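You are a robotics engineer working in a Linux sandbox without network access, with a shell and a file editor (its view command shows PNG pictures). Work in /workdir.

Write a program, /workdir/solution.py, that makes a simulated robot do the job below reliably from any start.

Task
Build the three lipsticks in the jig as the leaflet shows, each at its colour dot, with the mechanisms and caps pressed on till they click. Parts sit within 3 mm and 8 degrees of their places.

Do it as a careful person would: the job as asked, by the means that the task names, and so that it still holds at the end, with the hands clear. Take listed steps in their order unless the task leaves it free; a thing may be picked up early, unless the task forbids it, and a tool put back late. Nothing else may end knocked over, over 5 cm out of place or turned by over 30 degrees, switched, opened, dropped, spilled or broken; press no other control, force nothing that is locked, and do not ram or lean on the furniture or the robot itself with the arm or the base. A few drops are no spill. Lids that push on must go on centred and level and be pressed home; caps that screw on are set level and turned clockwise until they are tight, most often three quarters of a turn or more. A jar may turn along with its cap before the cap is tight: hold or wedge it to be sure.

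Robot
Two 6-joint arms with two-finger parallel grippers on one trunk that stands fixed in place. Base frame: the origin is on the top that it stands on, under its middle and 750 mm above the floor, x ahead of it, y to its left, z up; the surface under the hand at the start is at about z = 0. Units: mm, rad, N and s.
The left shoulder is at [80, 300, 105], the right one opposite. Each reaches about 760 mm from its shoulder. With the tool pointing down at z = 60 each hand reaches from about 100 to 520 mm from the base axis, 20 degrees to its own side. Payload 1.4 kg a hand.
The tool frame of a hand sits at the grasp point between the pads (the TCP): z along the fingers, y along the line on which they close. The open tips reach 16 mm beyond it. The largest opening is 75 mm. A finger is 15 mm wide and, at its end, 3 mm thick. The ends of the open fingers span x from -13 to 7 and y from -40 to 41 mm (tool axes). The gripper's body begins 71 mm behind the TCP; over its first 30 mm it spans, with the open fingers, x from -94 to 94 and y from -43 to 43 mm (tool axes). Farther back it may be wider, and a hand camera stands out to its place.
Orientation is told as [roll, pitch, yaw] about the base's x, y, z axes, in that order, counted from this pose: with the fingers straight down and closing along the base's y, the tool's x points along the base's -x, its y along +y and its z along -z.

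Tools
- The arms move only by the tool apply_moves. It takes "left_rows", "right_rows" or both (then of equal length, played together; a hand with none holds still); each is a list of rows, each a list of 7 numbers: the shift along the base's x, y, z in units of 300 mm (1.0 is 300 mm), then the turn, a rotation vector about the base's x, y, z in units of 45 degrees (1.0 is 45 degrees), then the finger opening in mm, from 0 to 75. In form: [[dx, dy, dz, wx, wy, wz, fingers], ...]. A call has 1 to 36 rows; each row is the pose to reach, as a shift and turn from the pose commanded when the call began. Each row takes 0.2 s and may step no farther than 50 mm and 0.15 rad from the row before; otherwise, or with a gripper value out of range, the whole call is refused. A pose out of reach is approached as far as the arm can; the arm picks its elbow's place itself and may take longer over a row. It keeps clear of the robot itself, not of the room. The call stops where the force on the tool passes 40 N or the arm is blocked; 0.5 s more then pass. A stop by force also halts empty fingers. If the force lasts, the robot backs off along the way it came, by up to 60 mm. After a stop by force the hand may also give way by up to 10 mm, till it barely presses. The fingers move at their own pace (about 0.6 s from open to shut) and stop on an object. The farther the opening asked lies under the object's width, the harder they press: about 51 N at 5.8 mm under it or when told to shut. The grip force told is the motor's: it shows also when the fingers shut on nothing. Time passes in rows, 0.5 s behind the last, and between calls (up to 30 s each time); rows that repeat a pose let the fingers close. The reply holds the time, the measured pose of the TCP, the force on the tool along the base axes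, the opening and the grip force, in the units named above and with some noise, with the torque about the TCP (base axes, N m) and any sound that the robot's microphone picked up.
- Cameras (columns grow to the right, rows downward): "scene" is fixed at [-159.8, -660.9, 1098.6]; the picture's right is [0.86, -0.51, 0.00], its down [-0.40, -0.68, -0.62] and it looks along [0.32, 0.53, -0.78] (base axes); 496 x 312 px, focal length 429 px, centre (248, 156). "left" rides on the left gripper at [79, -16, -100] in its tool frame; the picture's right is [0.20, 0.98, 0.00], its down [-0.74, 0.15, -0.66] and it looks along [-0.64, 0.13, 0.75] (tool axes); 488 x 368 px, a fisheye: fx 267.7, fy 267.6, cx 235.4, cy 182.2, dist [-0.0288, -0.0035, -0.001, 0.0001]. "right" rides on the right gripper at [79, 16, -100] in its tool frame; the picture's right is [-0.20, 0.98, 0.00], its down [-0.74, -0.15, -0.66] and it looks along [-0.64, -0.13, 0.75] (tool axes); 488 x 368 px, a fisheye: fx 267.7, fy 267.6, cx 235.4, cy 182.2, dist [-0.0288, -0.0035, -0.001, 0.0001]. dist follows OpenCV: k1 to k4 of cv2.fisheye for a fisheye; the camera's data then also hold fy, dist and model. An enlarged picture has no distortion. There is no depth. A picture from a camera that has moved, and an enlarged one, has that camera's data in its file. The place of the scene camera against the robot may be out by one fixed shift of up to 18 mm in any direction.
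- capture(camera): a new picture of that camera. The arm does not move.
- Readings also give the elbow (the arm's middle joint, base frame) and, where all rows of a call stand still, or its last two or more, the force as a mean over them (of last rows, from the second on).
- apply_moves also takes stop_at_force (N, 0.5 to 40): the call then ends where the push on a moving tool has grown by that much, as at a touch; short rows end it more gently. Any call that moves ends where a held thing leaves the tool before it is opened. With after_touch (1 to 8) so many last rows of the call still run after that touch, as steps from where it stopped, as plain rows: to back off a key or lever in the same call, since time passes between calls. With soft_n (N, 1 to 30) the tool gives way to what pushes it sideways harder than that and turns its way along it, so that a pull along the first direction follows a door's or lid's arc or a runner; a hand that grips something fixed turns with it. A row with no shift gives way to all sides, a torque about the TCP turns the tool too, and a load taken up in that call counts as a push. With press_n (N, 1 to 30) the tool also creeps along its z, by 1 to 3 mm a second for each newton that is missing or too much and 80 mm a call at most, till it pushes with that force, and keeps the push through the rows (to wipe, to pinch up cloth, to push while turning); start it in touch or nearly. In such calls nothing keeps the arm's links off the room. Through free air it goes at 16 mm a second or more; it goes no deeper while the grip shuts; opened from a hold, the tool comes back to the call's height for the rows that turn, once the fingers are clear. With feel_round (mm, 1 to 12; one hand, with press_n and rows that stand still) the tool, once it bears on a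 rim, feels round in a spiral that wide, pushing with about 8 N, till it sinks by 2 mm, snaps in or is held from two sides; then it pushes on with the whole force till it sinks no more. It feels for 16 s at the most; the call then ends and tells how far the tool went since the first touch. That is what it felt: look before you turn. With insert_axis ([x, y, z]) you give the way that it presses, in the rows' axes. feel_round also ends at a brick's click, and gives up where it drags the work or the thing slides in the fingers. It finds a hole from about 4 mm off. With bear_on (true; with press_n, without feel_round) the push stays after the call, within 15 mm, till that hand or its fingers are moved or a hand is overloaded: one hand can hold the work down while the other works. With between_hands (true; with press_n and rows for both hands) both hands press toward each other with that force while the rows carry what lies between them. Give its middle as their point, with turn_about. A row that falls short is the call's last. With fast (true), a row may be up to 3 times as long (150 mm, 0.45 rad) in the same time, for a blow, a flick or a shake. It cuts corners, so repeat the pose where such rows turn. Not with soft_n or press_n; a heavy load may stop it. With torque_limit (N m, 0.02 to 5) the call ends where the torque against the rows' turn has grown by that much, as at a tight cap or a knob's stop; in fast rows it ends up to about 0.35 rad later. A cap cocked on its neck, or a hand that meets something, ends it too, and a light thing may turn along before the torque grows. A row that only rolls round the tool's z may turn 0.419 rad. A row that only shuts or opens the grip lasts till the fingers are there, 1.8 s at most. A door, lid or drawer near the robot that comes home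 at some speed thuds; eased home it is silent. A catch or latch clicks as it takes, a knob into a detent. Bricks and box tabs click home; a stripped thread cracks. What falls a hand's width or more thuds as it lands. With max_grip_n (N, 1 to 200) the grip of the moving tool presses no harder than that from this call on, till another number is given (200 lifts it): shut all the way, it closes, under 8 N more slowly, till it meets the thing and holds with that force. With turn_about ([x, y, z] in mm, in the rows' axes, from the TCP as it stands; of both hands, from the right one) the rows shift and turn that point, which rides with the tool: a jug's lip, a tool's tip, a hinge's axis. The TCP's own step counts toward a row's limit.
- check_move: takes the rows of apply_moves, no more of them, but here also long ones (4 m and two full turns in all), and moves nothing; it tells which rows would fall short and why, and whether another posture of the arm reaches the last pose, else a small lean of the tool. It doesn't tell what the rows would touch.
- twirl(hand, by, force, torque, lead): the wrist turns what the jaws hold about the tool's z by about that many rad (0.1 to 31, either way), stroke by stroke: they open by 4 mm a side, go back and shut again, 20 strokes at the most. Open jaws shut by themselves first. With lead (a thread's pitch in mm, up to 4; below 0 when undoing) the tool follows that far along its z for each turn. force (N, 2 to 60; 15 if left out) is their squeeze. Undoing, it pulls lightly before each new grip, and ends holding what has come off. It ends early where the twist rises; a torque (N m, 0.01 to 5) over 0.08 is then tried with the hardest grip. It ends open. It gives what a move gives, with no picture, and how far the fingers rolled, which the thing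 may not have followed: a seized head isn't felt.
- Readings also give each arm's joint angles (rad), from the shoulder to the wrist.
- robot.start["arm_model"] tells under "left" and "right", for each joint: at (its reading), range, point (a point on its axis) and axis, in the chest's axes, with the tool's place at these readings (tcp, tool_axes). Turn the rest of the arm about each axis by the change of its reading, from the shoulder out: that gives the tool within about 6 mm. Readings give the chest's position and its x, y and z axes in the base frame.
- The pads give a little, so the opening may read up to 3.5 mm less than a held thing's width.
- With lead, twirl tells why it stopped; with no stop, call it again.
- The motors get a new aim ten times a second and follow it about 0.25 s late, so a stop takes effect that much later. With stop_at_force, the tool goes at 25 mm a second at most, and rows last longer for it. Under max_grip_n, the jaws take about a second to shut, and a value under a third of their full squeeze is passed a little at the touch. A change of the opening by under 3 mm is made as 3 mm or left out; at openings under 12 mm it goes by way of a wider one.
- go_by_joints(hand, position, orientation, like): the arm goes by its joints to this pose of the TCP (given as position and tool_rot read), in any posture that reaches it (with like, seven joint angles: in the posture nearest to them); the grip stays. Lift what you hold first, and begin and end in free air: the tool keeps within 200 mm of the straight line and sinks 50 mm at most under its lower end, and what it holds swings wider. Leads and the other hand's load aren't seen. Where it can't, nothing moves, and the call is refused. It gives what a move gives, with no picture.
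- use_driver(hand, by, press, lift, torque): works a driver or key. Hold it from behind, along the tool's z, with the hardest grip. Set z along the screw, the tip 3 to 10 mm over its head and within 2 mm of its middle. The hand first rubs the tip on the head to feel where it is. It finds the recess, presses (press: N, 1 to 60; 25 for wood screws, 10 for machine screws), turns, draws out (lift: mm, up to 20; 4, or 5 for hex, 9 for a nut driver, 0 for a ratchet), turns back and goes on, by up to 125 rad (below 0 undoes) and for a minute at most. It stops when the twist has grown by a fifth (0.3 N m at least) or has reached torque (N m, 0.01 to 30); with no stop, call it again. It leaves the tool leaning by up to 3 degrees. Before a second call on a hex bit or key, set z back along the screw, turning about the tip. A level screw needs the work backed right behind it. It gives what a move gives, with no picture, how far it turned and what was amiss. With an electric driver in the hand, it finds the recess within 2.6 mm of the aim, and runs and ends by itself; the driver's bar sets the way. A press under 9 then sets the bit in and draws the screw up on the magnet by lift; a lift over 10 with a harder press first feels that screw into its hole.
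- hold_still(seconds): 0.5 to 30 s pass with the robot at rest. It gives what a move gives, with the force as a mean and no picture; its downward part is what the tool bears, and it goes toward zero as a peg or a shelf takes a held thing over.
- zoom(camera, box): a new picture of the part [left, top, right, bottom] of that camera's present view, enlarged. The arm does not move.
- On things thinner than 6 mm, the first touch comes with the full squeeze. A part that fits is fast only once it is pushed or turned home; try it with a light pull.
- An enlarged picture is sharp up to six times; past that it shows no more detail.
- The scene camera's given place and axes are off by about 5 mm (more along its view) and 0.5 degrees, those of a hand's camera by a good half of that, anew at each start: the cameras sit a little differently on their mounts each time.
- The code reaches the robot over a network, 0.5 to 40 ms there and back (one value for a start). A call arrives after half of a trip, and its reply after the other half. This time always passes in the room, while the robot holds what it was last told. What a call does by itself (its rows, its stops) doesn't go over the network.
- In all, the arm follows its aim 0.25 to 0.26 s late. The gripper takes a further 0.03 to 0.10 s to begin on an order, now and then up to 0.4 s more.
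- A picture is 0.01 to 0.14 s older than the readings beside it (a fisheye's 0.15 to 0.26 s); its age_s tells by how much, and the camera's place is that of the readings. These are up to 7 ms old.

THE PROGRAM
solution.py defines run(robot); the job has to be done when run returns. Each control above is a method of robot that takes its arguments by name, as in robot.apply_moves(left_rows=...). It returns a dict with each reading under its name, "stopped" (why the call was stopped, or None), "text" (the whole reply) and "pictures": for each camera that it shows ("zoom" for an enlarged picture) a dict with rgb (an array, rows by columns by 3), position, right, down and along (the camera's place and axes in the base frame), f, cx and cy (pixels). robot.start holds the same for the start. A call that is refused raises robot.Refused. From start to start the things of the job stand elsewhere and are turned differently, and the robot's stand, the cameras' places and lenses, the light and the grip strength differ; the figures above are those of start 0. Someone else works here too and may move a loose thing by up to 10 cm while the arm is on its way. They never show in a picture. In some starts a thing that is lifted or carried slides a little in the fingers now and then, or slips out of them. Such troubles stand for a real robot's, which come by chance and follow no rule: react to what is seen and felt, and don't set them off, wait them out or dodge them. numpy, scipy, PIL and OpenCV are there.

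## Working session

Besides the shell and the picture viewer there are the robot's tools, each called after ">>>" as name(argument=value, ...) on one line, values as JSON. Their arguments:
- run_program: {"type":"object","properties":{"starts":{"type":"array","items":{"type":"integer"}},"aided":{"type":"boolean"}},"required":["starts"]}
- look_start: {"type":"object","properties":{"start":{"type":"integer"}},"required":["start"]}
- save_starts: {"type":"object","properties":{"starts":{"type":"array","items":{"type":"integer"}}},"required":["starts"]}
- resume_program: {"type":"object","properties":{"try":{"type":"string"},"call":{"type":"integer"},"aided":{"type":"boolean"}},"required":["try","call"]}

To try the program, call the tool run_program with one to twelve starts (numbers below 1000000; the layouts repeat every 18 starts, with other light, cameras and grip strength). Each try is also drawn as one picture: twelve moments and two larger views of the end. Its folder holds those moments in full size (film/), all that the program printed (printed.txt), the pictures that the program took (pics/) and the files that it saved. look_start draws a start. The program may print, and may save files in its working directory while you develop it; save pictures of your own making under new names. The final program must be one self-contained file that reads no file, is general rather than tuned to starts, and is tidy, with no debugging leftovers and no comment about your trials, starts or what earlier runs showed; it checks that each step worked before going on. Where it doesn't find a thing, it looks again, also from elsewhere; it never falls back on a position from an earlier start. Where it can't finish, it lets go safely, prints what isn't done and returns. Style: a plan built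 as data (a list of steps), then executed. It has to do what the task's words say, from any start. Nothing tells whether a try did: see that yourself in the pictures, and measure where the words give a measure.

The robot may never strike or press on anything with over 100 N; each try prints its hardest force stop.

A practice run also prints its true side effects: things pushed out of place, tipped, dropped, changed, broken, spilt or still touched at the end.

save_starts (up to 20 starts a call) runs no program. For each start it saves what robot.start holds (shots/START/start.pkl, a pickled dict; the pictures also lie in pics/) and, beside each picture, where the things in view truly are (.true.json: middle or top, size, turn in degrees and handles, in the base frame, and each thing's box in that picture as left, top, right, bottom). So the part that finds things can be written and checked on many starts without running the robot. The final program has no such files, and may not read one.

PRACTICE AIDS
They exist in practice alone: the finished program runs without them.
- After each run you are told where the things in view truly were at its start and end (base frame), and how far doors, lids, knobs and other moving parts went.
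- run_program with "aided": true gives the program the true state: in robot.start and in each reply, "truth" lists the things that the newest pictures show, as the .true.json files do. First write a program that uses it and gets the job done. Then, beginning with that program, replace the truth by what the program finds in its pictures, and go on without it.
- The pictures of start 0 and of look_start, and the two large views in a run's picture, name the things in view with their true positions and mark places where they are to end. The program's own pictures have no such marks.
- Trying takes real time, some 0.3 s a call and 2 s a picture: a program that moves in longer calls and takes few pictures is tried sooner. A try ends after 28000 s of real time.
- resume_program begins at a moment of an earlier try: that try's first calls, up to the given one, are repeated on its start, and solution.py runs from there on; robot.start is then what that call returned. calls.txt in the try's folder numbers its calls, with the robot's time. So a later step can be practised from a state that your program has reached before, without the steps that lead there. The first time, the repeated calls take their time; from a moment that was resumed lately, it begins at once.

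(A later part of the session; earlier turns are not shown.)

```bash
cd /workdir; cat dev/src/40_*.py dev/src/50_*.py
```

```text
# ---------------------------------------------------------------- arms

def camera_pose(data):
    axes = np.c_[data['right'], data['down'], data['along']]
    return Pose(data['position'], turn(rotation_vector(axes)))


def ball(centre, radius):
    """Points that mark out a ball, to be framed in a picture."""
    return centre + radius * unit(grid([-1, 0, 1], [-1, 0, 1], [-1, 0, 1]))


class Misreading:
    """How the tool's true pose follows from the joint readings. Each joint has an offset and sags
    under the hand's weight; at the start pose the position and the sag read as zeroed."""
    USUAL = np.array([[0] * 6, [0, 0.18, 0.23, 0.15, 0.35, 0], [0] * 6]) * DEG
    SCATTER = np.array([[0.4, 0.5, 0.5, 2.2, 1.4, 2.2], [0, 0.06, 0.08, 0.2, 0.3, 0],
                        [1.5 / DEG] * 3 + [0.2] * 3]) * DEG

    def __init__(self, chain, deviations=0.0):
        self.chain = chain
        self.offsets, self.sag, slack = self.USUAL + self.SCATTER * deviations
        play = self.play(chain.home)
        spin = turn(slack[3:] - (play - self.offsets) @ chain.axes)
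        self.anchor = Pose(chain.tool.p + slack[:3] - spin @ chain.links(chain.home + play)[0].p, spin)

    def play(self, q):
        tool, points, axes = self.chain.links(q)
        weight = (tool @ Pose([-30, 0, -110])).p[..., None, :]
        return self.offsets - self.sag * (np.cross(weight - points, UP) * axes).sum(-1) / 100

    def pose_at(self, q):
        return self.anchor @ self.chain.links(q + self.play(q))[0]

    def joints_for(self, poses):
        """The joint readings at which the tool has these poses, and their margin to any limit."""
        q, solved = self.chain.solve(self.anchor.inverse() @ poses)
        q = q - self.play(q)
        return q, np.where(solved, self.chain.margin(q), -1.0)


class Arm:
    """One arm. Its poses are the true ones, as far as its misreading is known."""
    CRUISE, INNER, OUTER = 138.0, 180.0, 330.0
    WIDE = 75.0

    def __init__(self, robot, side):
        self.robot, self.side, self.inward = robot, side, -1 if side == 'left' else 1
        self.chain = Chain(robot.start['arm_model'][side], robot.start['chest position'])
        self.reply, self.lens = robot.start, robot.start['pictures'][side]
        self.nominal = self.mount = self.told.inverse() @ camera_pose(self.lens)
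        self.model, self.opening, self.load = Misreading(self.chain), self.WIDE, None

    def reading(self, name):
        return np.array(self.reply[f'{self.side}_{name}'], float)

    @property
    def told(self):
        spin = Rotation.from_euler('xyz', self.reading('tool_rot')).as_matrix()
        return Pose(self.reading('position'), spin @ attitude(0.0, 0.0))

    @property
    def pose(self):
        return self.model.pose_at(self.chain.solve(self.told)[0])

    def margin(self, poses):
        return self.model.joints_for(poses)[1]

    def told_for(self, poses):
        return self.chain.links(self.model.joints_for(poses)[0])[0]

    def rows(self, changes):
        rows = [[*change[:3] / 300, *change[3:] / (45 * DEG), self.opening] for change in changes]
        return {f'{self.side}_rows': np.array(rows).tolist()}

    def call(self, control, **arguments):
        try:
            return getattr(self.robot, control)(**arguments)
        except self.robot.Refused as refusal:
            raise Setback(f'the robot refused a call: {refusal}') from refusal

    @property
    def empty(self):
        """Whether the fingers have shut on nothing."""
        return self.reading('width') < 3

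    def send(self, changes, **options):
        self.reply = self.call('apply_moves', **self.rows(changes), **options)
        if self.load and self.empty:
            raise Setback(f'the {self.load} is not between the fingers')
        return self.reply

    def follow(self, poses, **options):
        """Moves through the poses and rests at the last."""
        wanted, done = self.told_for(poses), 0
        while done < len(wanted.p):
            ahead = np.vstack([np.zeros(6), self.told.change_to(wanted[done:done + 18])])
            rows = []
            for a, b in zip(ahead, ahead[1:]):
                count = int(max(np.linalg.norm((b - a)[:3]) / 45, np.linalg.norm((b - a)[3:]) / 0.14)) + 1
                rows += list(np.linspace(a, b, count + 1)[1:])
            if self.send(rows + rows[-1:], **options)['stopped']:
                raise Setback(f"the {self.side} arm was stopped: {self.reply['stopped']}")
            done += 18

    def glide(self, goal, step=30.0, **options):
        """Moves straight to the goal."""
        self.follow(straight(self.pose, goal, step), **options)

    def ease(self, goal, gain, **options):
        """Moves to the goal's height, and makes up for a share of all other error. Each move scatters
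        a little, and a full correction would only add to that."""
        here = self.pose
        change = here.change_to(goal)
        self.glide(here.nudged(change * [gain, gain, 1, gain, gain, gain]), **options)

    def settle(self, goal, tolerance, **options):
        """Glides to the goal, and again until the soft joints have come near enough. It backs off
        if something is in the way."""
        start, resting = self.pose, self.reading('wrist_force')
        for gain in (1.0, 0.7, 0.7, 0.7):
            self.ease(goal, gain, **options)
            distance, angle = np.linalg.norm(self.pose.change_to(goal).reshape(2, 3), axis=1)
            if distance < tolerance and angle < tolerance * DEG:
                return
            if gain < 1 and distance > tolerance + 4 and np.linalg.norm(self.reading('wrist_force') - resting) > 8:
                self.glide(start)
                break
        if distance > tolerance + 4:
            raise Setback(f'the {self.side} arm stays {distance:.0f} mm short of its goal')

    def bear_down(self, start, distance, force, for_click=False):
        """Lowers the tool from about the start pose by the distance, or till it presses with the
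        force or a click is heard. The soft joints store the push like a spring, so it is then taken
        back. Returns how far the tool got and whether there was a click."""
        def aim_between(first, last, error=np.zeros(6)):
            depths = np.linspace(first, last, int(abs(last - first) / 3) + 2)
            poses = self.told_for(start.nudged(np.outer(depths, [0, 0, -1, 0, 0, 0])))
            changes = poses[0].change_to(poses[1:]) + error
            return self.send([*changes, changes[-1]])

        aside = self.pose.change_to(start) * [1, 1, 0, 0, 0, 0]
        asked = gone = start.p[2] - self.pose.p[2]
        resting, clicked, stopped = self.reading('wrist_force')[2], False, None
        while (not (clicked or stopped) and (for_click or gone < distance - 0.6) and asked - gone < 2.8 * force + 5
               and self.reading('wrist_force')[2] - resting < force):
            step = np.clip(max(distance - gone, 0.6 * (asked - gone)), 2.0, 9.0)
            reply = aim_between(asked, asked + step, aside * (not for_click))
            asked, gone, aside = asked + step, start.p[2] - self.pose.p[2], 0 * aside
            clicked, stopped = 'snap' in reply['text'] or 'click' in reply['text'], reply['stopped']
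        if asked - gone > 4 and not stopped:
            aim_between(asked, gone + 2.5)
        return gone, clicked

    def station(self, bearing, radius, height, tilt):
        """A pose that faces straight away from the arm's foot."""
        return Pose(np.r_[self.chain.foot + radius * np.array([np.cos(bearing), np.sin(bearing)]), height],
                    attitude(bearing, tilt))

    def raised(self, pose):
        """The pose lifted to where the hand and its load clear everything on the table, away from
        the arm's foot and leaning outward as little as the wrist then needs."""
        if pose.p[2] > self.CRUISE - 6:
            return pose
        radius, bearing = self.chain.polar(pose.p)
        outward = np.array([np.cos(bearing), np.sin(bearing), 0])
        shift = UP * (self.CRUISE - pose.p[2]) + outward * max(0.0, self.INNER - radius)
        leans = np.outer(np.arange(0, 41, 4) * DEG, np.cross(outward, UP))
        options = pose.nudged(np.c_[np.tile(shift, (len(leans), 1)), leans])
        return options[np.argmax(np.minimum(self.margin(options), 0.04))]

    def climb(self, pose):
        """Poses from the pose straight up out of the parts, and on to the raised pose."""
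        clear = pose.shifted(UP * max(0.0, 88 - pose.p[2]))
        return joined(straight(pose, clear), straight(clear, self.raised(pose)))

    def arc(self, start, goal):
        """Poses from start to goal that swing round the arm's foot, drawn in so as to pass the leaflet."""
        def in_polar(pose, limit):
            radius, bearing = self.chain.polar(pose.p)
            spin = Rotation.from_matrix(turn(-UP * bearing) @ pose.R @ attitude(0.0, 0.0))
            return np.array([min(radius, limit), bearing, pose.p[2], *spin.as_euler('zyx')])

        limit = self.OUTER if np.linalg.norm(goal.p - start.p) > 40 else np.inf
        knots = [in_polar(start, np.inf), in_polar(start, limit), in_polar(goal, limit), in_polar(goal, np.inf)]
        way = [knots[0]]
        for a, b in zip(knots, knots[1:]):
            change = abs(b - a)
            length = np.linalg.norm(change[:3] * [1, max(a[0], b[0]), 1])
            count = int(np.ceil(max(length / 35, (change[1] + np.linalg.norm(change[3:])) / 0.13)))
            way += list(np.linspace(a, b, count + 1)[1:])
        radius, bearing, height, *angles = np.transpose(way)
        spin = Rotation.from_euler('zyx', np.transpose(angles)).as_matrix()
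        return Pose(np.c_[self.chain.foot + (radius * [np.cos(bearing), np.sin(bearing)]).T, height],
                    turn(np.outer(bearing, UP)) @ spin @ attitude(0.0, 0.0))

    def rise(self):
        if self.pose.p[2] < self.CRUISE - 6:
            self.follow(self.climb(self.pose))

    def swing_over(self, goal):
        """Rises and swings to over the goal, or to the goal itself if that is high enough."""
        self.rise()
        self.follow(self.arc(self.pose, self.raised(goal)))

    def travel(self, goal):
        """Rises, swings over and comes down on the goal."""
        self.swing_over(goal)
        self.settle(goal, 4.0)

    def can_reach(self, goal, spare):
        """Whether the robot finds the way to the goal clear of its own body, with so much to spare."""
        self.rise()
        ends = joined(goal.shifted(UP * 45), goal)
        nearer = ends.shifted(np.r_[spare * unit(self.chain.foot - goal.p[:2]), 0])
        way = joined(self.arc(self.pose, self.raised(goal))[::-2][::-1], ends[0], nearer)
        text = self.call('check_move', **self.rows(self.told.change_to(self.told_for(way))))['text']
        short = re.search(r'fall short: row [\d, ]*?(\d+) \(', text)
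        return 'body' not in text and 'other arm' not in text and not (short and int(short[1]) > len(way.p) - 3)

    def set_fingers(self, opening):
        self.opening = opening
        self.send(np.zeros((3, 6)))
        return float(self.reading('width'))

    def look(self, points):
        """An enlarged picture that holds the points. It carries the tool's pose and the joint readings."""
        local = (self.pose @ self.mount).inward(points)
        angle = np.arctan2(np.hypot(*local[:, :2].T), local[:, 2])[:, None]
        pixels = [self.lens['cx'], self.lens['cy']] + self.lens['f'] * angle * unit(local[:, :2])
        size = np.array(self.lens['rgb'].shape[1::-1])
        low = np.clip(pixels.min(0), 0, size - 30)
        high = np.clip(pixels.max(0), low + 30, size)
        data = self.call('zoom', camera=self.side, box=[*map(float, low), *map(float, high)])['pictures']['zoom']
        q = self.chain.solve(camera_pose(data) @ self.nominal.inverse())[0]
        tool = self.model.pose_at(q)
        picture = Picture(data, tool @ self.mount, [Body(Fingers(float(self.reading('width'))), tool)])
        picture.tool, picture.joints = tool, q
        return picture


# ---------------------------------------------------------------- the room

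def hand_points(opening):
    """Points on the outside of the fingers, the gripper's body and the camera, in the tool's frame."""
    z, across, out, side = grid([17, 12, 6, -2, -11, -25, -45], np.linspace(0, 1, 5), [0, 1], [-1, 1]).T
    thick = np.interp(z, [-45, -11, 17], [21, 7.5, 3])
    fingers = np.c_[5.5 + across * (0.9 * z - 27), side * (opening / 2 + out * thick), z]
    return np.vstack([fingers, grid([-94, -44, 8], [-50, 0, 50], [-71, -130]), ball([86, 0, -108], 36)])


class Room:
    """What is known of the table: the jig, the parts that lie about and the three stacks in the jig."""
    WALL_GAP, WORK_REACH = 560.0, 410.0

    def __init__(self, arms):
        self.arms, self.jig, self.leaflet = arms, None, None
        self.loose, self.trays, self.stacks, self.holes = [], [], [[], [], []], {}

    def built(self, jig):
        """The parts of the stacks, which are kept in the jig's frame, for a jig at this pose."""
        return [Part(part.kind, part.colour, jig @ part.pose) for stack in self.stacks for part in stack]

    def seat(self, hole, height):
        return self.jig @ Pose(JIG.HOLES[hole] + UP * height)

    def parts(self):
        return self.loose + self.built(self.jig)

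    def carrier(self):
        return next((arm for arm in self.arms if arm.load), None)

    def update(self, picture, fallen=()):
        """Brings the list of loose parts in line with a picture. Parts of the fallen kinds and colours
        are sought on their sides too."""
        known, seen = self.parts(), standing_parts(picture)
        seen += [part for kind, colour in fallen for part in lying_parts(picture, kind, colour)]
        for part in [part for part in self.loose if np.linalg.norm(part.pose.p - picture.camera.p) < 300]:
            others = [other.body for other in known if other is not part]
            twins = [twin for twin in seen if str(twin) == str(part) and np.linalg.norm(twin.pose.p - part.pose.p) < 20]
            if twins:
                part.pose = max(twins, key=lambda twin: twin.support).pose
            elif (in_full_view(picture, part.shape, part.pose, others)
                  and fit_resting(picture, part.shape, part.pose, 7.0).support < 0.33):
                self.loose.remove(part)
        rivals = distinct(seen + self.parts(), lambda part: picture.ground(picture.project(part.top), 30.0), 11.0)
        rivals = distinct(rivals, lambda part: picture.ground(picture.project(part.middle), 15.0), 8.0)
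        seen = [part for part in rivals if part in seen and self.is_free(part.middle)]
        self.loose = distinct(seen + self.loose, lambda part: part.middle[:2], 16.0)

    def is_free(self, place):
        """Whether a loose part of this job can stand at the place."""
        x, y, _ = self.jig.inward(place)
        on_jig = abs(x + 4) < 37.5 and abs(y) < 117.5
        return abs(y) < self.WORK_REACH and not on_jig and self.leaflet_gap(place) > -30 * (not self.leaflet)

    def is_bare(self, points, spare=0.0):
        """Whether the table under the points is clear of the trays, the jig and all behind it."""
        x, y, _ = np.moveaxis(self.jig.inward(points), -1, 0)
        bare = (x < -40 - spare) | ((x < 30) & (abs(y) > 120 + spare))
        for place in self.trays:
            bare &= np.linalg.norm(points[..., :2] - place[:2], axis=-1) > 50 + spare
        return bare

    def leaflet_gap(self, points):
        """Distance from the leaflet, or from anywhere that it may be as long as it has not been seen."""
        x, y, _ = np.moveaxis((self.leaflet or self.jig @ LEAFLET.USUAL).inward(points), -1, 0)
        ahead, aside = (0, 0) if self.leaflet else (35, 110)
        return np.maximum(-x - ahead, abs(y) - aside - LEAFLET.CORNERS[1, 1])

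    def furniture_gap(self, points):
        """Distance of the points from the leaflet, the wall and the trunk."""
        return np.min([self.leaflet_gap(points), self.WALL_GAP - self.jig.inward(points)[..., 1],
                       np.linalg.norm(points[..., :2] + 0.2 * points[..., 2:] * [1, 0], axis=-1) - 40], 0)

    def elbow_room(self, arm, points):
        """Distance of a hand's points from the furniture and, roughly, from the arms' feet."""
        return np.min([self.furniture_gap(points)] + [
            np.linalg.norm(points[..., :2] - each.chain.foot, axis=-1) - (42 if each is arm else 90)
            for each in self.arms], 0)

    def clutter_gap(self, points, but_at=(0, 0)):
        """Distance of the points from the parts, each taken as a column that stands on the table,
        but for those at the given place."""
        gap = np.full(points.shape[:-1], 99.0)
        for part in self.parts():
            if np.linalg.norm(part.pose.p[:2] - but_at[:2]) > 3:
                radius = part.shape.radius if part.pose.upright else part.shape.reach
                top = part.middle[2] + part.shape.depth(-part.pose.axis[2])
                beside = np.linalg.norm(points[..., :2] - part.middle[:2], axis=-1) - radius
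                gap = np.minimum(gap, np.maximum(beside, points[..., 2] - top))
        return gap

    def viewpoint(self, arm, target, swing=0.0, tilt=10 * DEG, distance=270.0):
        """A safe pose near the wanted kind that shows the target clear of the fingers, and its cost."""
        swings, tilts, distances = grid(span(90, 15) * DEG, np.arange(0, 51, 10) * DEG, np.arange(220, 521, 30)).T
        R = attitude(arm.chain.polar(target)[1] + swings, tilts)
        ray = unit(np.array([-0.3, -arm.mount.p[1] / 300, 1.0]))
        poses = Pose(target - (R @ (arm.mount.p + distances[:, None] * ray)[..., None])[..., 0], R)
        cost = (((swings - swing) / (50 * DEG)) ** 2 + ((tilts - tilt) / (20 * DEG)) ** 2
                + ((distances - distance) / 60) ** 2)
        points = (poses[:, None] @ Pose(hand_points(arm.WIDE))).p
        radius, bearing = arm.chain.polar(poses.p)
        safe = ((arm.margin(poses) > 0.05) & (poses.p[:, 2] > arm.CRUISE - 5) & (radius > 150)
                & (abs(bearing) < 85 * DEG) & (self.elbow_room(arm, points).min(-1) > 30))
        cost = np.where(safe, cost, np.inf)
        return poses[np.argmin(cost)], cost.min()

    def allows(self, arm, goal, spare=0.0):
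        """Whether the arm can go to the goal, and leave it again, without touching furniture or itself."""
        over = arm.raised(goal)
        way = joined(arm.climb(goal), arm.arc(over, arm.station(arm.chain.polar(goal.p)[1], 250, over.p[2], 0.0)))
        if self.leaflet_gap((way[:, None] @ Pose(hand_points(42.0))).p).min() < 8:
            return False
        self.make_way_for(arm)
        return arm.can_reach(goal, spare)

    def park(self, arm):
        """Draws an arm back to its own side and raises its hand."""
        for bearing in -arm.inward * np.array([25, 10, 0]) * DEG:
            rest = arm.station(bearing, 200, 420, 70 * DEG)
            if self.jig and self.furniture_gap(rest.outward(hand_points(arm.WIDE))).min() > 10:
                break
        if np.linalg.norm(arm.pose.p - rest.p) > 40:
            arm.swing_over(rest)

    def make_way_for(self, arm):
        self.park(self.arms[arm is self.arms[0]])
```

```bash
cd /workdir; cat dev/src/55_*.py dev/src/60_*.py dev/src/80_*.py
```

```text
# ---------------------------------------------------------------- calibration

class Calibration:
    """Finds each camera's place on its hand from the fingers, and the errors of the joints and
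    the place of the jig from sightings of the jig."""

    def __init__(self, room):
        self.room, self.fingers, self.solutions, self.dots = room, {}, {}, []
        self.sightings = {arm: [] for arm in room.arms}

    def measure_mount(self, arm):
        picture = arm.look(arm.pose.outward(grid([-30, 8], [-58, 58], [-25, 22])))
        fingers = Body(picture.screens.pop().shape, Pose(np.zeros(3)))
        picture.camera = arm.nominal
        changes = shifts(span(9, 0.6), span(7, 0.6), span(9, 0.6))
        fit = picture.fit([fingers], spread(4.0, 0.4 * DEG), changes=changes, step=0.6)
        if fit.support < 0.4:
            raise Setback(f'the {arm.side} camera does not show its fingers clearly')
        self.fingers[arm] = fit.pose, np.linalg.cholesky(fit.covariance + spread(0.3, 0.1 * DEG))
        arm.mount = fit.pose.inverse() @ arm.nominal

    def learn(self, arm, picture, fit):
        """Adds a sighting, and fits the arm's errors and the jig's place to all that the arm has seen."""
        to_camera = np.kron(np.eye(2), picture.camera.R.T)
        covariance = to_camera @ (fit.covariance + spread(0.5, 0.15 * DEG)) @ to_camera.T
        seen = picture.camera.inverse() @ fit.pose
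        self.sightings[arm].append((picture.joints, seen.p, seen.R, np.linalg.inv(np.linalg.cholesky(covariance))))
        joints, places, turns, whiten = map(np.array, zip(*self.sightings[arm]))
        fingers, looseness = self.fingers[arm]

        def unpack(x):
            jig = Pose([fit.pose.p[0] + 50 * x[0], fit.pose.p[1] + 50 * x[1], JIG.TOP], turn(UP * x[2]))
            mount = fingers.nudged(looseness @ x[21:]).inverse() @ arm.nominal
            return jig, Misreading(arm.chain, x[3:21].reshape(3, 6)), mount

        def misfit(x):
            jig, model, mount = unpack(x)
            miss = ((model.pose_at(joints) @ mount).inverse() @ jig).change_to(Pose(places, turns))
            miss = (whiten @ miss[..., None]).ravel()
            return np.r_[x, miss / (1 + (miss / 3) ** 2) ** 0.25]

        self.solutions[arm] = least_squares(misfit, self.solutions.get(arm, np.zeros(27)), ftol=1e-3).x
        self.room.jig, arm.model, arm.mount = unpack(self.solutions[arm])

    def sight(self, arm, points):
        """Looks for the jig in a picture of the points, and learns from it if it shows."""
        picture = arm.look(points)
        fit = find_jig(picture)
        if fit.support < 0.55 or fit.count < 150:
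            return False
        self.learn(arm, picture, fit)
        self.read_dots(picture, fit.pose)
        return True

    def read_dots(self, picture, jig):
        """Names the holes by their dots: the reddest one, the one most unlike it and the third."""
        dots = [jig.outward(circle(dot, 3.5, 16)[:, :3]) for dot in JIG.DOTS]
        if picture.shows(np.vstack(dots)).all():
            self.dots.append([picture.colour(dot) for dot in dots])
            red, green, blue = np.median(self.dots, 0).T
            self.room.holes = dict(zip(('teal', 'black', 'red'), np.argsort(2 * red - green - blue)))

    def discover(self):
        for bearing, arm in product(np.array([35, 0, 65]) * DEG, self.room.arms):
            self.room.make_way_for(arm)
            arm.swing_over(arm.station(bearing * arm.inward, 210, 190, 15 * DEG))
            if arm not in self.fingers:
                self.measure_mount(arm)
            if self.sight(arm, arm.pose.outward(grid([-140, 60], [-200, 200], [200]))):
                return
        raise Setback('the jig is nowhere to be seen')

    def perform(self, arm):
        """Sights the jig from several sides."""
        self.room.make_way_for(arm)
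        for swing, tilt, distance in [(0, 20, 330), (-50, 10, 270), (0, 0, 250), (50, 10, 270), (0, 40, 300)]:
            pose, cost = self.room.viewpoint(arm, self.room.jig.p, swing * DEG, tilt * DEG, distance)
            if cost < np.inf:
                arm.swing_over(pose)
                if arm not in self.fingers:
                    self.measure_mount(arm)
                self.sight(arm, self.room.jig.outward(JIG.CORNERS * 1.25))


# ---------------------------------------------------------------- searching

def find_leaflet(room):
    """Measures where the leaflet stands, so that the hands can work close to it."""
    usual = room.jig @ LEAFLET.USUAL
    arm = min(room.arms, key=lambda arm: arm.chain.polar(usual.p)[0])
    bearing = arm.chain.polar(usual.p)[1]
    room.make_way_for(arm)
    arm.swing_over(arm.station(bearing, 230, 230, 50 * DEG))
    picture = arm.look(usual.outward(LEAFLET.CORNERS * [1, 1.5, 1.1]))
    x, y, yaw = grid(span(44, 4), span(40, 4), span(12, 2) * DEG).T
    prior = spread([20, 20, 3], np.array([0.5, 3, 4]) * DEG)
    fit = max((picture.fit([Body(LEAFLET, usual.shifted([0, aside, 0]))], prior,
                           changes=np.c_[x, y, np.zeros((len(x), 3)), yaw], step=8.0) for aside in (-80, 0, 80)),
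              key=lambda fit: fit.support)
    room.leaflet = fit.pose if fit.support > 0.4 else None


def look_at(room, spot, swing=0.0):
    """A picture of the table round a spot, from the arm that has the best view, if either has one."""
    (pose, cost), arm = min(((room.viewpoint(arm, spot, swing), arm) for arm in room.arms),
                            key=lambda option: option[0][1])
    if cost == np.inf:
        return None
    room.make_way_for(arm)
    arm.swing_over(pose)
    return arm.look(spot + grid([-85, 85], [-90, 90], [-20, 30]))


def survey(room, missing, near=None):
    """Looks over the table, and again from other sides, until nothing is missing. Given a place, it
    looks outward from there for parts that may have fallen over, and stops at once when it has them."""
    for swing, shift in [(0, 0), (45, 55), (-45, -55)]:
        spots = [np.array([x + shift / 2, room.jig.p[1] + y + shift, 20.0])
                 for k, y in enumerate(span(340, 170)) for x in [110, 270, 430][::(-1) ** k]]
        if near is not None:
            spots = [np.r_[near[:2], 20.0]] + sorted(spots, key=lambda spot: np.linalg.norm(spot - near))
        for spot in spots:
            if near is not None and not missing():
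                return
            picture = look_at(room, spot, swing * DEG)
            if picture:
                room.update(picture, () if near is None else missing())
        if not missing():
            return
# ---------------------------------------------------------------- the job

Step = namedtuple('Step', 'kind colour dot')
BULLETS = {'red': 'pink', 'black': 'red', 'teal': 'purple'}
PLAN = [Step(kind, {'base': dot, 'cap': dot, 'bullet': bullet}.get(kind, ''), dot)
        for kind in ('base', 'weight', 'mechanism', 'bullet', 'collar', 'cap') for dot, bullet in BULLETS.items()]


def missing(room):
    """The kinds and colours of which fewer parts are known than the plan needs."""
    return Counter(step[:2] for step in PLAN) - Counter((part.kind, part.colour) for part in room.parts())


def prepare(room):
    calibration = Calibration(room)
    calibration.discover()
    for arm in room.arms:
        calibration.perform(arm)
    find_leaflet(room)
    survey(room, lambda: missing(room))
    room.trays = [part.pose.p for part in room.loose if part.kind != 'bullet']


class Effort:
    """The work on one step of the plan, which is taken up again after each setback. Its actions
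    return True once the part is known to be in its place."""
    PATIENCE = 16

    def __init__(self, room, step):
        self.room, self.hole, self.fitting = room, room.holes[step.dot], FITTINGS[step.kind]
        self.part = Part(step.kind, step.colour, Pose(JIG.HOLES[self.hole] + UP * self.fitting.rest))
        self.near, self.tried, self.jams = room.jig.p, [], 0
        self.released = self.felt_home = False

    def perform(self):
        patience = self.PATIENCE
        while patience > 0:
            action = self.place if self.room.carrier() else self.inspect if self.released else self.fetch
            try:
                if action():
                    self.room.stacks[self.hole].append(self.part)
                    return
                patience, trouble = patience - 0.5, Setback(f'the {self.part} is still not in its place')
            except Setback as setback:
                patience, trouble = patience - setback.weight, setback
                self.check_hold()
        raise trouble

    def check_hold(self):
        """Notes where the load was lost, if it was."""
        arm = self.room.carrier()
        if arm:
            with suppress(Setback):
                arm.set_fingers(0.0)
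            if arm.empty:
                self.near, arm.load = arm.pose.p, None
                self.released = np.linalg.norm((self.near - self.room.seat(self.hole, 0).p)[:2]) < 60
                arm.opening = self.fitting.width + PLAY

    def sought(self):
        return [name for name in missing(self.room) if name == (self.part.kind, self.part.colour)]

    def fetch(self):
        """Finds the part and picks it up. If it cannot go straight to the jig, it is put down where it can."""
        survey(self.room, self.sought, self.near)
        if self.sought() and self.felt_home:
            return True
        seat = self.room.seat(self.hole, self.fitting.release)
        grasp, goal = self.choose_grasp(seat)
        self.near, self.jams, self.felt_home = grasp.part.pose.p, 0, False
        self.tried.append(grasp)
        pick(self.room, grasp)
        if goal is not seat:
            self.near = goal.p
            put_down(self.room, grasp.arm, goal)
        return False

    def is_fresh(self, grasp):
        """Whether a grasp is unlike those that were tried, and its arm has not failed there twice."""
        alike = [np.linalg.norm(other.tool.change_to(grasp.tool)[3:]) < 20 * DEG for other in self.tried
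                 if other.arm is grasp.arm and np.linalg.norm(other.stance.p - grasp.stance.p) < 12]
        return len(alike) < 2 and not any(alike)

    def choose_grasp(self, seat):
        """How to take the part, and where to take it."""
        room = self.room
        parts = [part for part in room.loose if str(part) == str(self.part)]
        if not parts:
            raise DeadEnd(f'the {self.part} is nowhere to be seen')
        for upright in (True, False):
            every = [grasp for part in parts if part.pose.upright == upright for grasp in grasps(room, part)]
            for spare, options in [(6.0, [grasp for grasp in every if self.is_fresh(grasp)]), (1.0, every)]:
                for goal in stages(room, every[0].part, seat) if options else []:
                    grasp = best_grasp(room, options, goal, spare)
                    if grasp:
                        return grasp, goal
        room.loose = [part for part in room.loose if part not in parts]
        raise DeadEnd(f'neither arm can get at the {self.part}')

    def place(self):
        """Puts the load in and checks it. After three failures, or if it is held too flat for that,
        it is set down to be taken anew."""
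        arm = self.room.carrier()
        self.jams += 1
        if self.jams > 3 or abs(tilt_of(arm.load.pose.inverse())) > STEEPEST:
            set_aside(self.room, arm)
            self.near = arm.pose.p
            return False
        jig = insert(self.room, arm, self.hole)
        self.released = self.felt_home = True
        let_go(arm)
        return self.is_home(find_on_stack(self.room, arm, self.hole, jig, self.part))

    def is_home(self, found):
        """A part that clicks is home only if that was heard, any other if it is low enough."""
        return bool(found) and (self.felt_home if self.fitting.clicks else found[1] < 4.0)

    def inspect(self):
        """Looks at the stack from another side, and takes the part off if it is there but not home."""
        room, self.released = self.room, False
        there = Part(self.part.kind, self.part.colour, room.seat(self.hole, self.fitting.release))
        options = [grasp for grasp in grasps(room, there) if grasp.tool.axis[2] < -0.99]
        grasp = best_grasp(room, options, there.pose, 1.0)
        if grasp is None:
            return False
        arm = grasp.arm
        arm.opening = self.fitting.width + PLAY
        arm.travel(grasp.tool.shifted(UP * 55))
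        found = find_on_stack(room, arm, self.hole, sight_jig(room, arm, self.hole, self.fitting.entry), self.part)
        if self.is_home(found):
            return True
        if found and not self.felt_home:
            grip(grasp, Pose(found[0], grasp.stance.R))
        return False


def free_hands(room):
    """Sets down whatever is still held."""
    for _ in range(3):
        arm = room.carrier()
        if arm and arm.empty:
            arm.load = None
        elif arm:
            with suppress(Setback):
                set_aside(room, arm)


def run(robot):
    room = Room([Arm(robot, side) for side in ('left', 'right')])
    undone = list(PLAN)
    try:
        prepare(room)
    except Setback as setback:
        print(f'Cannot begin: {setback}.')
    else:
        for step in PLAN:
            if step == next(other for other in undone if other.dot == step.dot) and not room.carrier():
                try:
                    Effort(room, step).perform()
                    undone.remove(step)
                except Setback as setback:
                    print(f'Stopped at the {step.dot} dot: {setback}.')
                    free_hands(room)
    for arm in room.arms:
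        with suppress(Setback):
            room.park(arm)
    for step in undone:
        print('Not done:', *filter(None, step[1::-1]), f'at the {step.dot} dot.')
    if not undone:
        print('All three lipsticks are built.')
```

```bash
cd /workdir; cat dev/src/70_*.py
```

```text
# ---------------------------------------------------------------- handling

# How each kind of part is gripped and put in: its width at the fingers and the length that they
# leave bare at its foot; then, over the jig's top, the height of the ledge that would stop the
# fingers and those of the part's foot when it enters, is let go and rests; and the lean from which
# it rights itself on the table.
Fitting = namedtuple('Fitting', 'width bare ledge entry release rest lean clicks')
FITTINGS = {
    'base': Fitting(24.0, 14.5, 0.0, 0.0, -12.0, -12.0, 15 * DEG, False),
    'weight': Fitting(18.0, 4.5, 18.0, 18.0, 13.0, -9.0, 30 * DEG, False),
    'mechanism': Fitting(16.8, 33.0, 0.0, 18.0, 4.0, 4.0, 0.0, True),
    'bullet': Fitting(11.6, 21.0, 58.0, 58.0, 38.0, 25.0, 0.0, False),
    'collar': Fitting(24.0, 2.5, 0.0, 63.0, 20.0, 20.0, 35 * DEG, False),
    'cap': Fitting(24.0, 13.0, 0.0, 63.0, 29.0, 29.0, 10 * DEG, True),
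}
PLAY, STEEPEST, LOW_THINGS = 18.0, 44 * DEG, 16.0


def hold_for(kind, tilts):
    """The tool's poses in a part's frame when it grips the part at these tilts. Fingers that come
    square to the part reach a little past its axis."""
    R = attitude(0.0, tilts)
    height = FITTINGS[kind].bare + 5.6 * np.sin(np.abs(tilts)) + np.cos(tilts)
    past = np.interp(np.abs(tilts), [50 * DEG, 90 * DEG], [0.0, 3.5])
    return Pose(np.multiply.outer(height, UP) - R @ Fingers.PINCH + past[:, None] * R[..., 2], R)


def tilt_of(holds):
    return np.arctan2(holds.axis[..., 0], -holds.axis[..., 2])


def relaxed(kind, holds, goal):
    """The holds as they serve at the goal. A part that was taken up lying is stood on the table with
    a lean, so that the hand need not lie so flat."""
    leans = FITTINGS[kind].lean * (tilt_of(holds) > STEEPEST) * goal.upright
    spins, edge = turn(np.multiply.outer(leans, [0, 1, 0])), np.array([SHAPES[kind].radius, 0, 0])
    return Pose(edge - spins @ edge, spins) @ holds


def placements(room, arm, kind, holds, pose):
    """A part at the pose, turned about its own axis in all ways, and for each hold and turn what
    it costs the arm to be there. The cost is infinite where it cannot be."""
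    stances = pose @ Pose(np.zeros((36, 3)), turn(np.outer(np.arange(36) * 10 * DEG, UP)))
    tools = stances[None] @ holds[:, None]
    across = tools.R[..., 1]
    swing = wrap(np.arctan2(-across[..., 0], across[..., 1]) - arm.chain.polar(pose.p)[1])
    costs = np.full(swing.shape, np.inf)
    fair = ((abs(swing) < 110 * DEG) & (abs(across[..., 2]) < 0.12) & (tools.axis[..., 2] < -0.45)
            & (arm.chain.polar(tools.p)[0] < 660))
    if fair.any():
        tools, hand = tools[fair], hand_points(FITTINGS[kind].width + PLAY)
        points = (tools[:, None] @ Pose(hand)).p
        sight = pose.p + ((tools @ arm.mount).p - pose.p)[:, None] * np.linspace(0.1, 0.9, 25)[:, None]
        margin = np.minimum(arm.margin(tools), arm.margin(tools.shifted(UP * 50)))
        clutter, furniture = room.clutter_gap(points, pose.p).min(-1), room.furniture_gap(points).min(-1)
        too_low = (points[..., 2] < np.where(room.is_bare(points), 2.0, LOW_THINGS)) & (hand[:, 2] < -20)
        grounded = (too_low | JIG.contains(room.jig.inward(points) + UP * 4)).any(-1)
        cost = ((swing[fair] / (60 * DEG)) ** 2 + 3 * np.clip(1 - margin / 0.25, 0, 1) ** 2
                + 8 * np.clip(1 - clutter / 14, 0, 1) ** 2 + 5 * np.clip(1 - furniture / 35, 0, 1) ** 2
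                + 3 * np.clip(1 - room.elbow_room(arm, points).min(-1) / 35, 0, 2.5) ** 2
                + 4 * np.clip(1 - room.clutter_gap(sight, pose.p).min(-1) / 14, 0, 1.5) ** 2
                + (arm.chain.polar(tools.p)[0] / 450) ** 4)
        costs[fair] = np.where((margin > 0.03) & (clutter > 2) & (furniture > 6) & ~grounded, cost, np.inf)
    return stances, costs


@dataclass(eq=False)
class Grasp:
    """A way to take a part: its pose, turned as suits the arm, and the tool's pose in its frame."""
    arm: Arm
    part: Part
    stance: Pose
    hold: Pose
    cost: float

    @property
    def tool(self):
        return self.stance @ self.hold


def grasps(room, part):
    """The ways for either arm to take a part."""
    tilts = (span(40, 5) if part.pose.upright else np.array([48, 52, 56, 62, 70, 90, -90])) * DEG
    slants = tilts - 8 * DEG if part.pose.upright else 90 * DEG - abs(tilts)
    holds, options = hold_for(part.kind, tilts), []
    for arm in room.arms:
        stances, costs = placements(room, arm, part.kind, holds, part.pose)
        for hold, slant, some in zip(holds, slants, costs):
            options += [Grasp(arm, part, stances[k], hold, cost + (slant / (20 * DEG)) ** 2)
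                        for k, cost in enumerate(some) if cost < np.inf]
    return options


def leading_to(room, options, goal):
    """Those of the grasps with which the part can then be brought to the goal, the best first."""
    total = {}
    for arm in room.arms:
        own = [grasp for grasp in options if grasp.arm is arm]
        if own:
            kind, holds = own[0].part.kind, {id(grasp.hold): grasp.hold for grasp in own}
            costs = placements(room, arm, kind, relaxed(kind, joined(*holds.values()), goal), goal)[1]
            later = dict(zip(holds, costs.min(1)))
            total.update({grasp: grasp.cost + later[id(grasp.hold)] for grasp in own})
    return sorted((grasp for grasp in total if total[grasp] < np.inf), key=total.get)


def best_grasp(room, options, goal, spare):
    """The best grasp for the goal that the robot allows. Those that it does not are struck off."""
    for grasp in leading_to(room, options, goal):
        if room.allows(grasp.arm, grasp.tool, spare):
            return grasp
        options.remove(grasp)
    return None


def free_spots(room, near):
    """Upright poses on the bare table between the robot and the jig, the nearest first."""
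    places = grid([135, 165, 195, 225], room.jig.p[1] + span(360, 30), [0])
    free = (room.clutter_gap(places) > 35) & room.is_bare(places, 25.0)
    for arm in room.arms:
        free &= arm.chain.polar(places)[0] > 170
    return [Pose(place) for place in sorted(places[free], key=lambda place: np.linalg.norm(place - near))]


def stages(room, part, seat):
    """Where the part may go next on its way to the seat, the most direct way first: to the seat, upright
    onto the table, or laid on the table so that it can be stood up from there."""
    def passable(pose, goal):
        return leading_to(room, grasps(room, Part(part.kind, part.colour, pose)), goal)

    if part.pose.upright:
        yield seat
    spots = free_spots(room, part.pose.p)
    yield from (spot for spot in spots if passable(spot, seat))
    for spot in [] if part.pose.upright else spots:
        laid = [part.shape.lying(heading).shifted(spot.p) for heading in np.arange(12) * 30 * DEG]
        fair = [bool(passable(pose, spot)) for pose in laid]
        yield from (pose for k, pose in enumerate(laid) if fair[k - 1] and fair[k] and fair[(k + 1) % 12])


def close_up(arm, *bodies):
    """A picture that the bodies just fill."""
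    return arm.look(np.vstack([pose.outward(circle(UP * z, shape.radius + 5, 8)[:, :3])
                               for shape, pose in bodies for z in (-4, shape.height + 3)]))


def measure_load(arm, *also):
    """Measures how the load sits in the fingers, where it may have slid or swung. Returns the picture,
    which also holds the other bodies, and the load as a body in it."""
    own, shape = arm.load.pose, arm.load.shape
    own = own.nudged(np.r_[0, -own.p[1], 0, np.cross(own.axis, unit(own.axis * [1, 0, 1]))])
    picture = close_up(arm, Body(shape, arm.pose @ own), *also)
    pose, pinch, across = picture.tool @ own, picture.tool.outward(Fingers.PINCH), picture.tool.R[:, 1]
    axes = np.c_[np.cross(across, pose.axis), across, pose.axis]
    prior = spread([2.0, 1.0, 2.0], np.array([0.5, 3.0, 0.1]) * DEG, axes)
    fit = picture.fit([shape.seen_at(pose)], prior, step=0.9)
    for reach, good in [(1.0, 1.0), (2.5, 0.45)]:
        if fit.support < good:
            ahead, along, pitch = grid(span(4 * reach, 0.8), span(8 * reach, 0.8), span(12 * reach, 1.5) * DEG).T
            spins = np.outer(pitch, across)
            changes = np.c_[np.c_[ahead, 0 * ahead, along] @ axes.T + np.cross(spins, pose.p - pinch), spins]
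            moved = picture.fit([shape.seen_at(pose)], prior * reach ** 2, changes=changes, step=0.9)
            fit = moved if moved.support > fit.support + 0.05 * reach else fit
    if fit.support < 0.35:
        raise Setback(f'the {arm.load} does not show in the fingers as it should')
    arm.load.pose = picture.tool.inverse() @ fit.pose
    return picture, Body(shape, fit.pose)


def pick(room, grasp):
    """Takes a loose part."""
    arm, wanted, fitting = grasp.arm, grasp.part, FITTINGS[grasp.part.kind]
    arm.opening = fitting.width + PLAY
    arm.travel(grasp.tool.shifted(UP * max(0.0, 68 - grasp.stance.p[2] - fitting.bare * wanted.pose.upright)))
    room.update(arm.look(wanted.middle + grid([-50, 50], [-65, 65], [-20, 25])))
    part = next((part for part in room.loose
                 if str(part) == str(wanted) and np.linalg.norm(part.pose.p - wanted.pose.p) < 14), None)
    if part is None:
        raise Setback(f'the {wanted} is not where it was seen')
    stance = Pose(part.pose.p, grasp.stance.R)
    if room.clutter_gap((stance @ grasp.hold).outward(hand_points(arm.opening)), stance.p).min() < 0:
        raise Setback(f'there is no longer room for the hand round the {part}')
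    room.loose.remove(part)
    grip(grasp, stance)


def grip(grasp, stance):
    """Comes down on a part that is at about this pose, by pictures, and lifts it. It is then the
    arm's load, with its pose in the tool's frame."""
    arm, part, fitting = grasp.arm, grasp.part, FITTINGS[grasp.part.kind]
    clear = part.shape.height + 5 - fitting.bare if stance.upright else part.shape.radius + 10
    for lift, tolerance, reach in [(clear, 3.0, 9.0), (0.0, 1.3, 4.0)]:
        arm.settle((stance @ grasp.hold).shifted(UP * lift), tolerance, step=10.0, stop_at_force=15)
        picture = close_up(arm, Body(part.shape, stance))
        fit = fit_resting(picture, part.shape, stance, reach)
        if fit.support < 0.45:
            raise Setback(f'the {part} is not under the fingers')
        stance = fit.pose
    arm.load = Part(part.kind, part.colour, picture.tool.inverse() @ stance)
    if abs(arm.set_fingers(0.0) + 1.5 - fitting.width) > 2.5:
        let_go(arm)
        raise Setback(f'the fingers did not close on the {part}')
    arm.glide(arm.pose.shifted(UP * 15))
    measure_load(arm)


def bring(room, arm, hold, goal, height):
    """Carries the load to a height over the goal. Returns the goal, turned as suits the arm."""
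    stances, (costs,) = placements(room, arm, arm.load.kind, hold[None], goal)
    for k in np.argsort(costs):
        if costs[k] < np.inf and room.allows(arm, stances[k] @ hold):
            arm.travel(stances[k].shifted(UP * height) @ hold)
            return stances[k]
    raise Setback(f'the {arm.load} sits in the fingers so that it cannot be put in its place')


def let_go(arm):
    """Opens the fingers and lifts them straight off the load."""
    kind, arm.load = arm.load.kind, None
    arm.set_fingers(FITTINGS[kind].width + PLAY)
    arm.glide(arm.pose.shifted(UP * 45), step=12.0)


def put_down(room, arm, spot):
    """Sets the load down on the table, and looks how it has come to rest."""
    part = arm.load
    hold = relaxed(part.kind, part.pose.inverse(), spot)
    start = bring(room, arm, hold, spot.shifted(UP * 4), 26.0).shifted(UP * 6) @ hold
    arm.settle(start, 2.0)
    arm.bear_down(start, 20.0, 2.5)
    let_go(arm)
    room.update(arm.look(spot.p + grid([-50, 50], [-65, 65], [-10, 50])),
                [] if spot.upright else [(part.kind, part.colour)])


def set_aside(room, arm):
    """Sets the load down on a free spot: upright if the arm can, or else just as it is held."""
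    spots = free_spots(room, arm.pose.p)
    for spot in spots:
        hold = relaxed(arm.load.kind, arm.load.pose.inverse(), spot)
        if placements(room, arm, arm.load.kind, hold[None], spot.shifted(UP * 4))[1].min() < 8:
            return put_down(room, arm, spot)
    for spot in spots:
        radius, bearing = arm.chain.polar(spot.p)
        start = arm.station(bearing, radius, 70.0, 10 * DEG)
        if radius < arm.OUTER and room.allows(arm, start):
            arm.travel(start)
            arm.bear_down(start, 60.0, 2.5)
            return let_go(arm)
    raise DeadEnd(f'there is no free spot for the {arm.load}')


# ---------------------------------------------------------------- putting parts in

def sight_jig(room, arm, hole, height, others=()):
    """The jig's pose as it shows to an arm that is over one of its holes."""
    picture = arm.look(room.jig.outward(JIG.HOLES[hole] + grid([-40, 32], [-85, 85], [0, height])))
    fit = picture.fit([Body(JIG, room.jig)] + [part.body for part in room.built(room.jig)], spread(5.0, 0.7 * DEG),
                      others, shifts(span(12, 1.5), span(12, 1.5), span(6, 2)), step=2.5)
    if fit.support < 0.35:
        raise Setback('the jig does not show as it should')
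    return fit.pose


def stack_bodies(room, hole, jig):
    return [Body(part.shape, jig @ part.pose) for part in room.stacks[hole]]


def fit_stack(room, picture, hole, jig, others):
    """The jig's pose as it follows from one stack, or from its empty hole."""
    bodies = stack_bodies(room, hole, jig) or [Body(JIG, jig)]
    fit = picture.fit(bodies, spread(1.5, 0.1 * DEG), [*others, Body(JIG, jig)],
                      shifts(span(4, 0.5), span(4, 0.5)), step=0.8)
    if fit.support < 0.35:
        raise Setback('the seat does not show as it should')
    return fit.pose @ bodies[0].pose.inverse() @ jig


def line_up(room, arm, hole):
    """Brings the load to just over its seat, by pictures that show both. It only ever goes down,
    since the joints jump aside when they reverse. Returns the jig's pose, and where the load's foot
    is from the middle of the hole's mouth, in the jig's axes."""
    fitting, mouth = FITTINGS[arm.load.kind], JIG.HOLES[hole]
    seat = room.seat(hole, fitting.release)
    spin = room.jig.R.T @ bring(room, arm, arm.load.pose.inverse(), seat, fitting.entry - fitting.release + 27).R
    jig = sight_jig(room, arm, hole, fitting.entry, [measure_load(arm)[1]])

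    def hover(gap, gain):
        arm.ease(jig @ Pose(mouth + UP * (fitting.entry + gap), spin) @ arm.load.pose.inverse(), gain)

    for _ in range(4):
        hover(17, 1.0)
        gap = 17
        for _ in range(8):
            hover(min(gap - 2.5, max(gap - 6, 3.5)), 0.6)
            picture, held = measure_load(arm, Body(SHAPES['collar'], jig @ Pose(mouth + UP * (fitting.entry - 15))))
            jig = fit_stack(room, picture, hole, jig, [held])
            foot = jig.inward(held.pose.p) - mouth
            gap = foot[2] - fitting.entry
            if gap < 5.5:
                break
        if gap < 5.5 and np.hypot(*foot[:2]) < 1.7:
            return jig, foot
        hover(22, 0.0)
    raise Setback(f'the {arm.load} does not come into line with its seat')


def insert(room, arm, hole):
    """Lines the load up and pushes it home. Returns the jig's pose."""
    part, fitting = arm.load, FITTINGS[arm.load.kind]
    jig, foot = line_up(room, arm, hole)
    start = arm.pose.shifted(jig.R @ (foot * [-0.6, -0.6, 0]))
    bare = part.pose.inward([Fingers.TIP, Fingers.FLARE[0]])[:, 2].min()
    distance = foot[2] - max(fitting.release, fitting.ledge - bare + 0.5)
    home = arm.bear_down(start, distance - 3 * fitting.clicks, 8.0)[0] > distance - (6.0 if fitting.clicks else 1.6)
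    if home and fitting.clicks:
        home = arm.bear_down(start, distance, 30.0, for_click=True)[1]
    if not home:
        arm.glide(start.shifted(UP * 6), step=8.0)
        raise Setback(f'the {part} does not go home')
    return jig


def find_on_stack(room, arm, hole, jig, part):
    """Where a part, given in its place in the jig's frame, shows on top of its stack, and how far that
    is above its place. None if it does not show there."""
    expected = Body(part.shape, jig @ part.pose)
    picture = close_up(arm, Body(part.shape, expected.pose.shifted(UP * 6)),
                       Body(SHAPES['base'], jig @ Pose(JIG.HOLES[hole] - UP * 8)))
    jig = fit_stack(room, picture, hole, jig, [expected])
    fit = picture.fit([Body(part.shape, jig @ part.pose)], spread([0.5, 0.5, 3.0], 0.5 * DEG),
                      [Body(JIG, jig), *stack_bodies(room, hole, jig)],
                      shifts(span(1, 0.5), span(1, 0.5), np.arange(-3, 14, 0.5)), step=0.8)
    return (fit.pose.p, jig.inward(fit.pose.p)[2] - part.pose.p[2]) if fit.support > 0.42 else None
```

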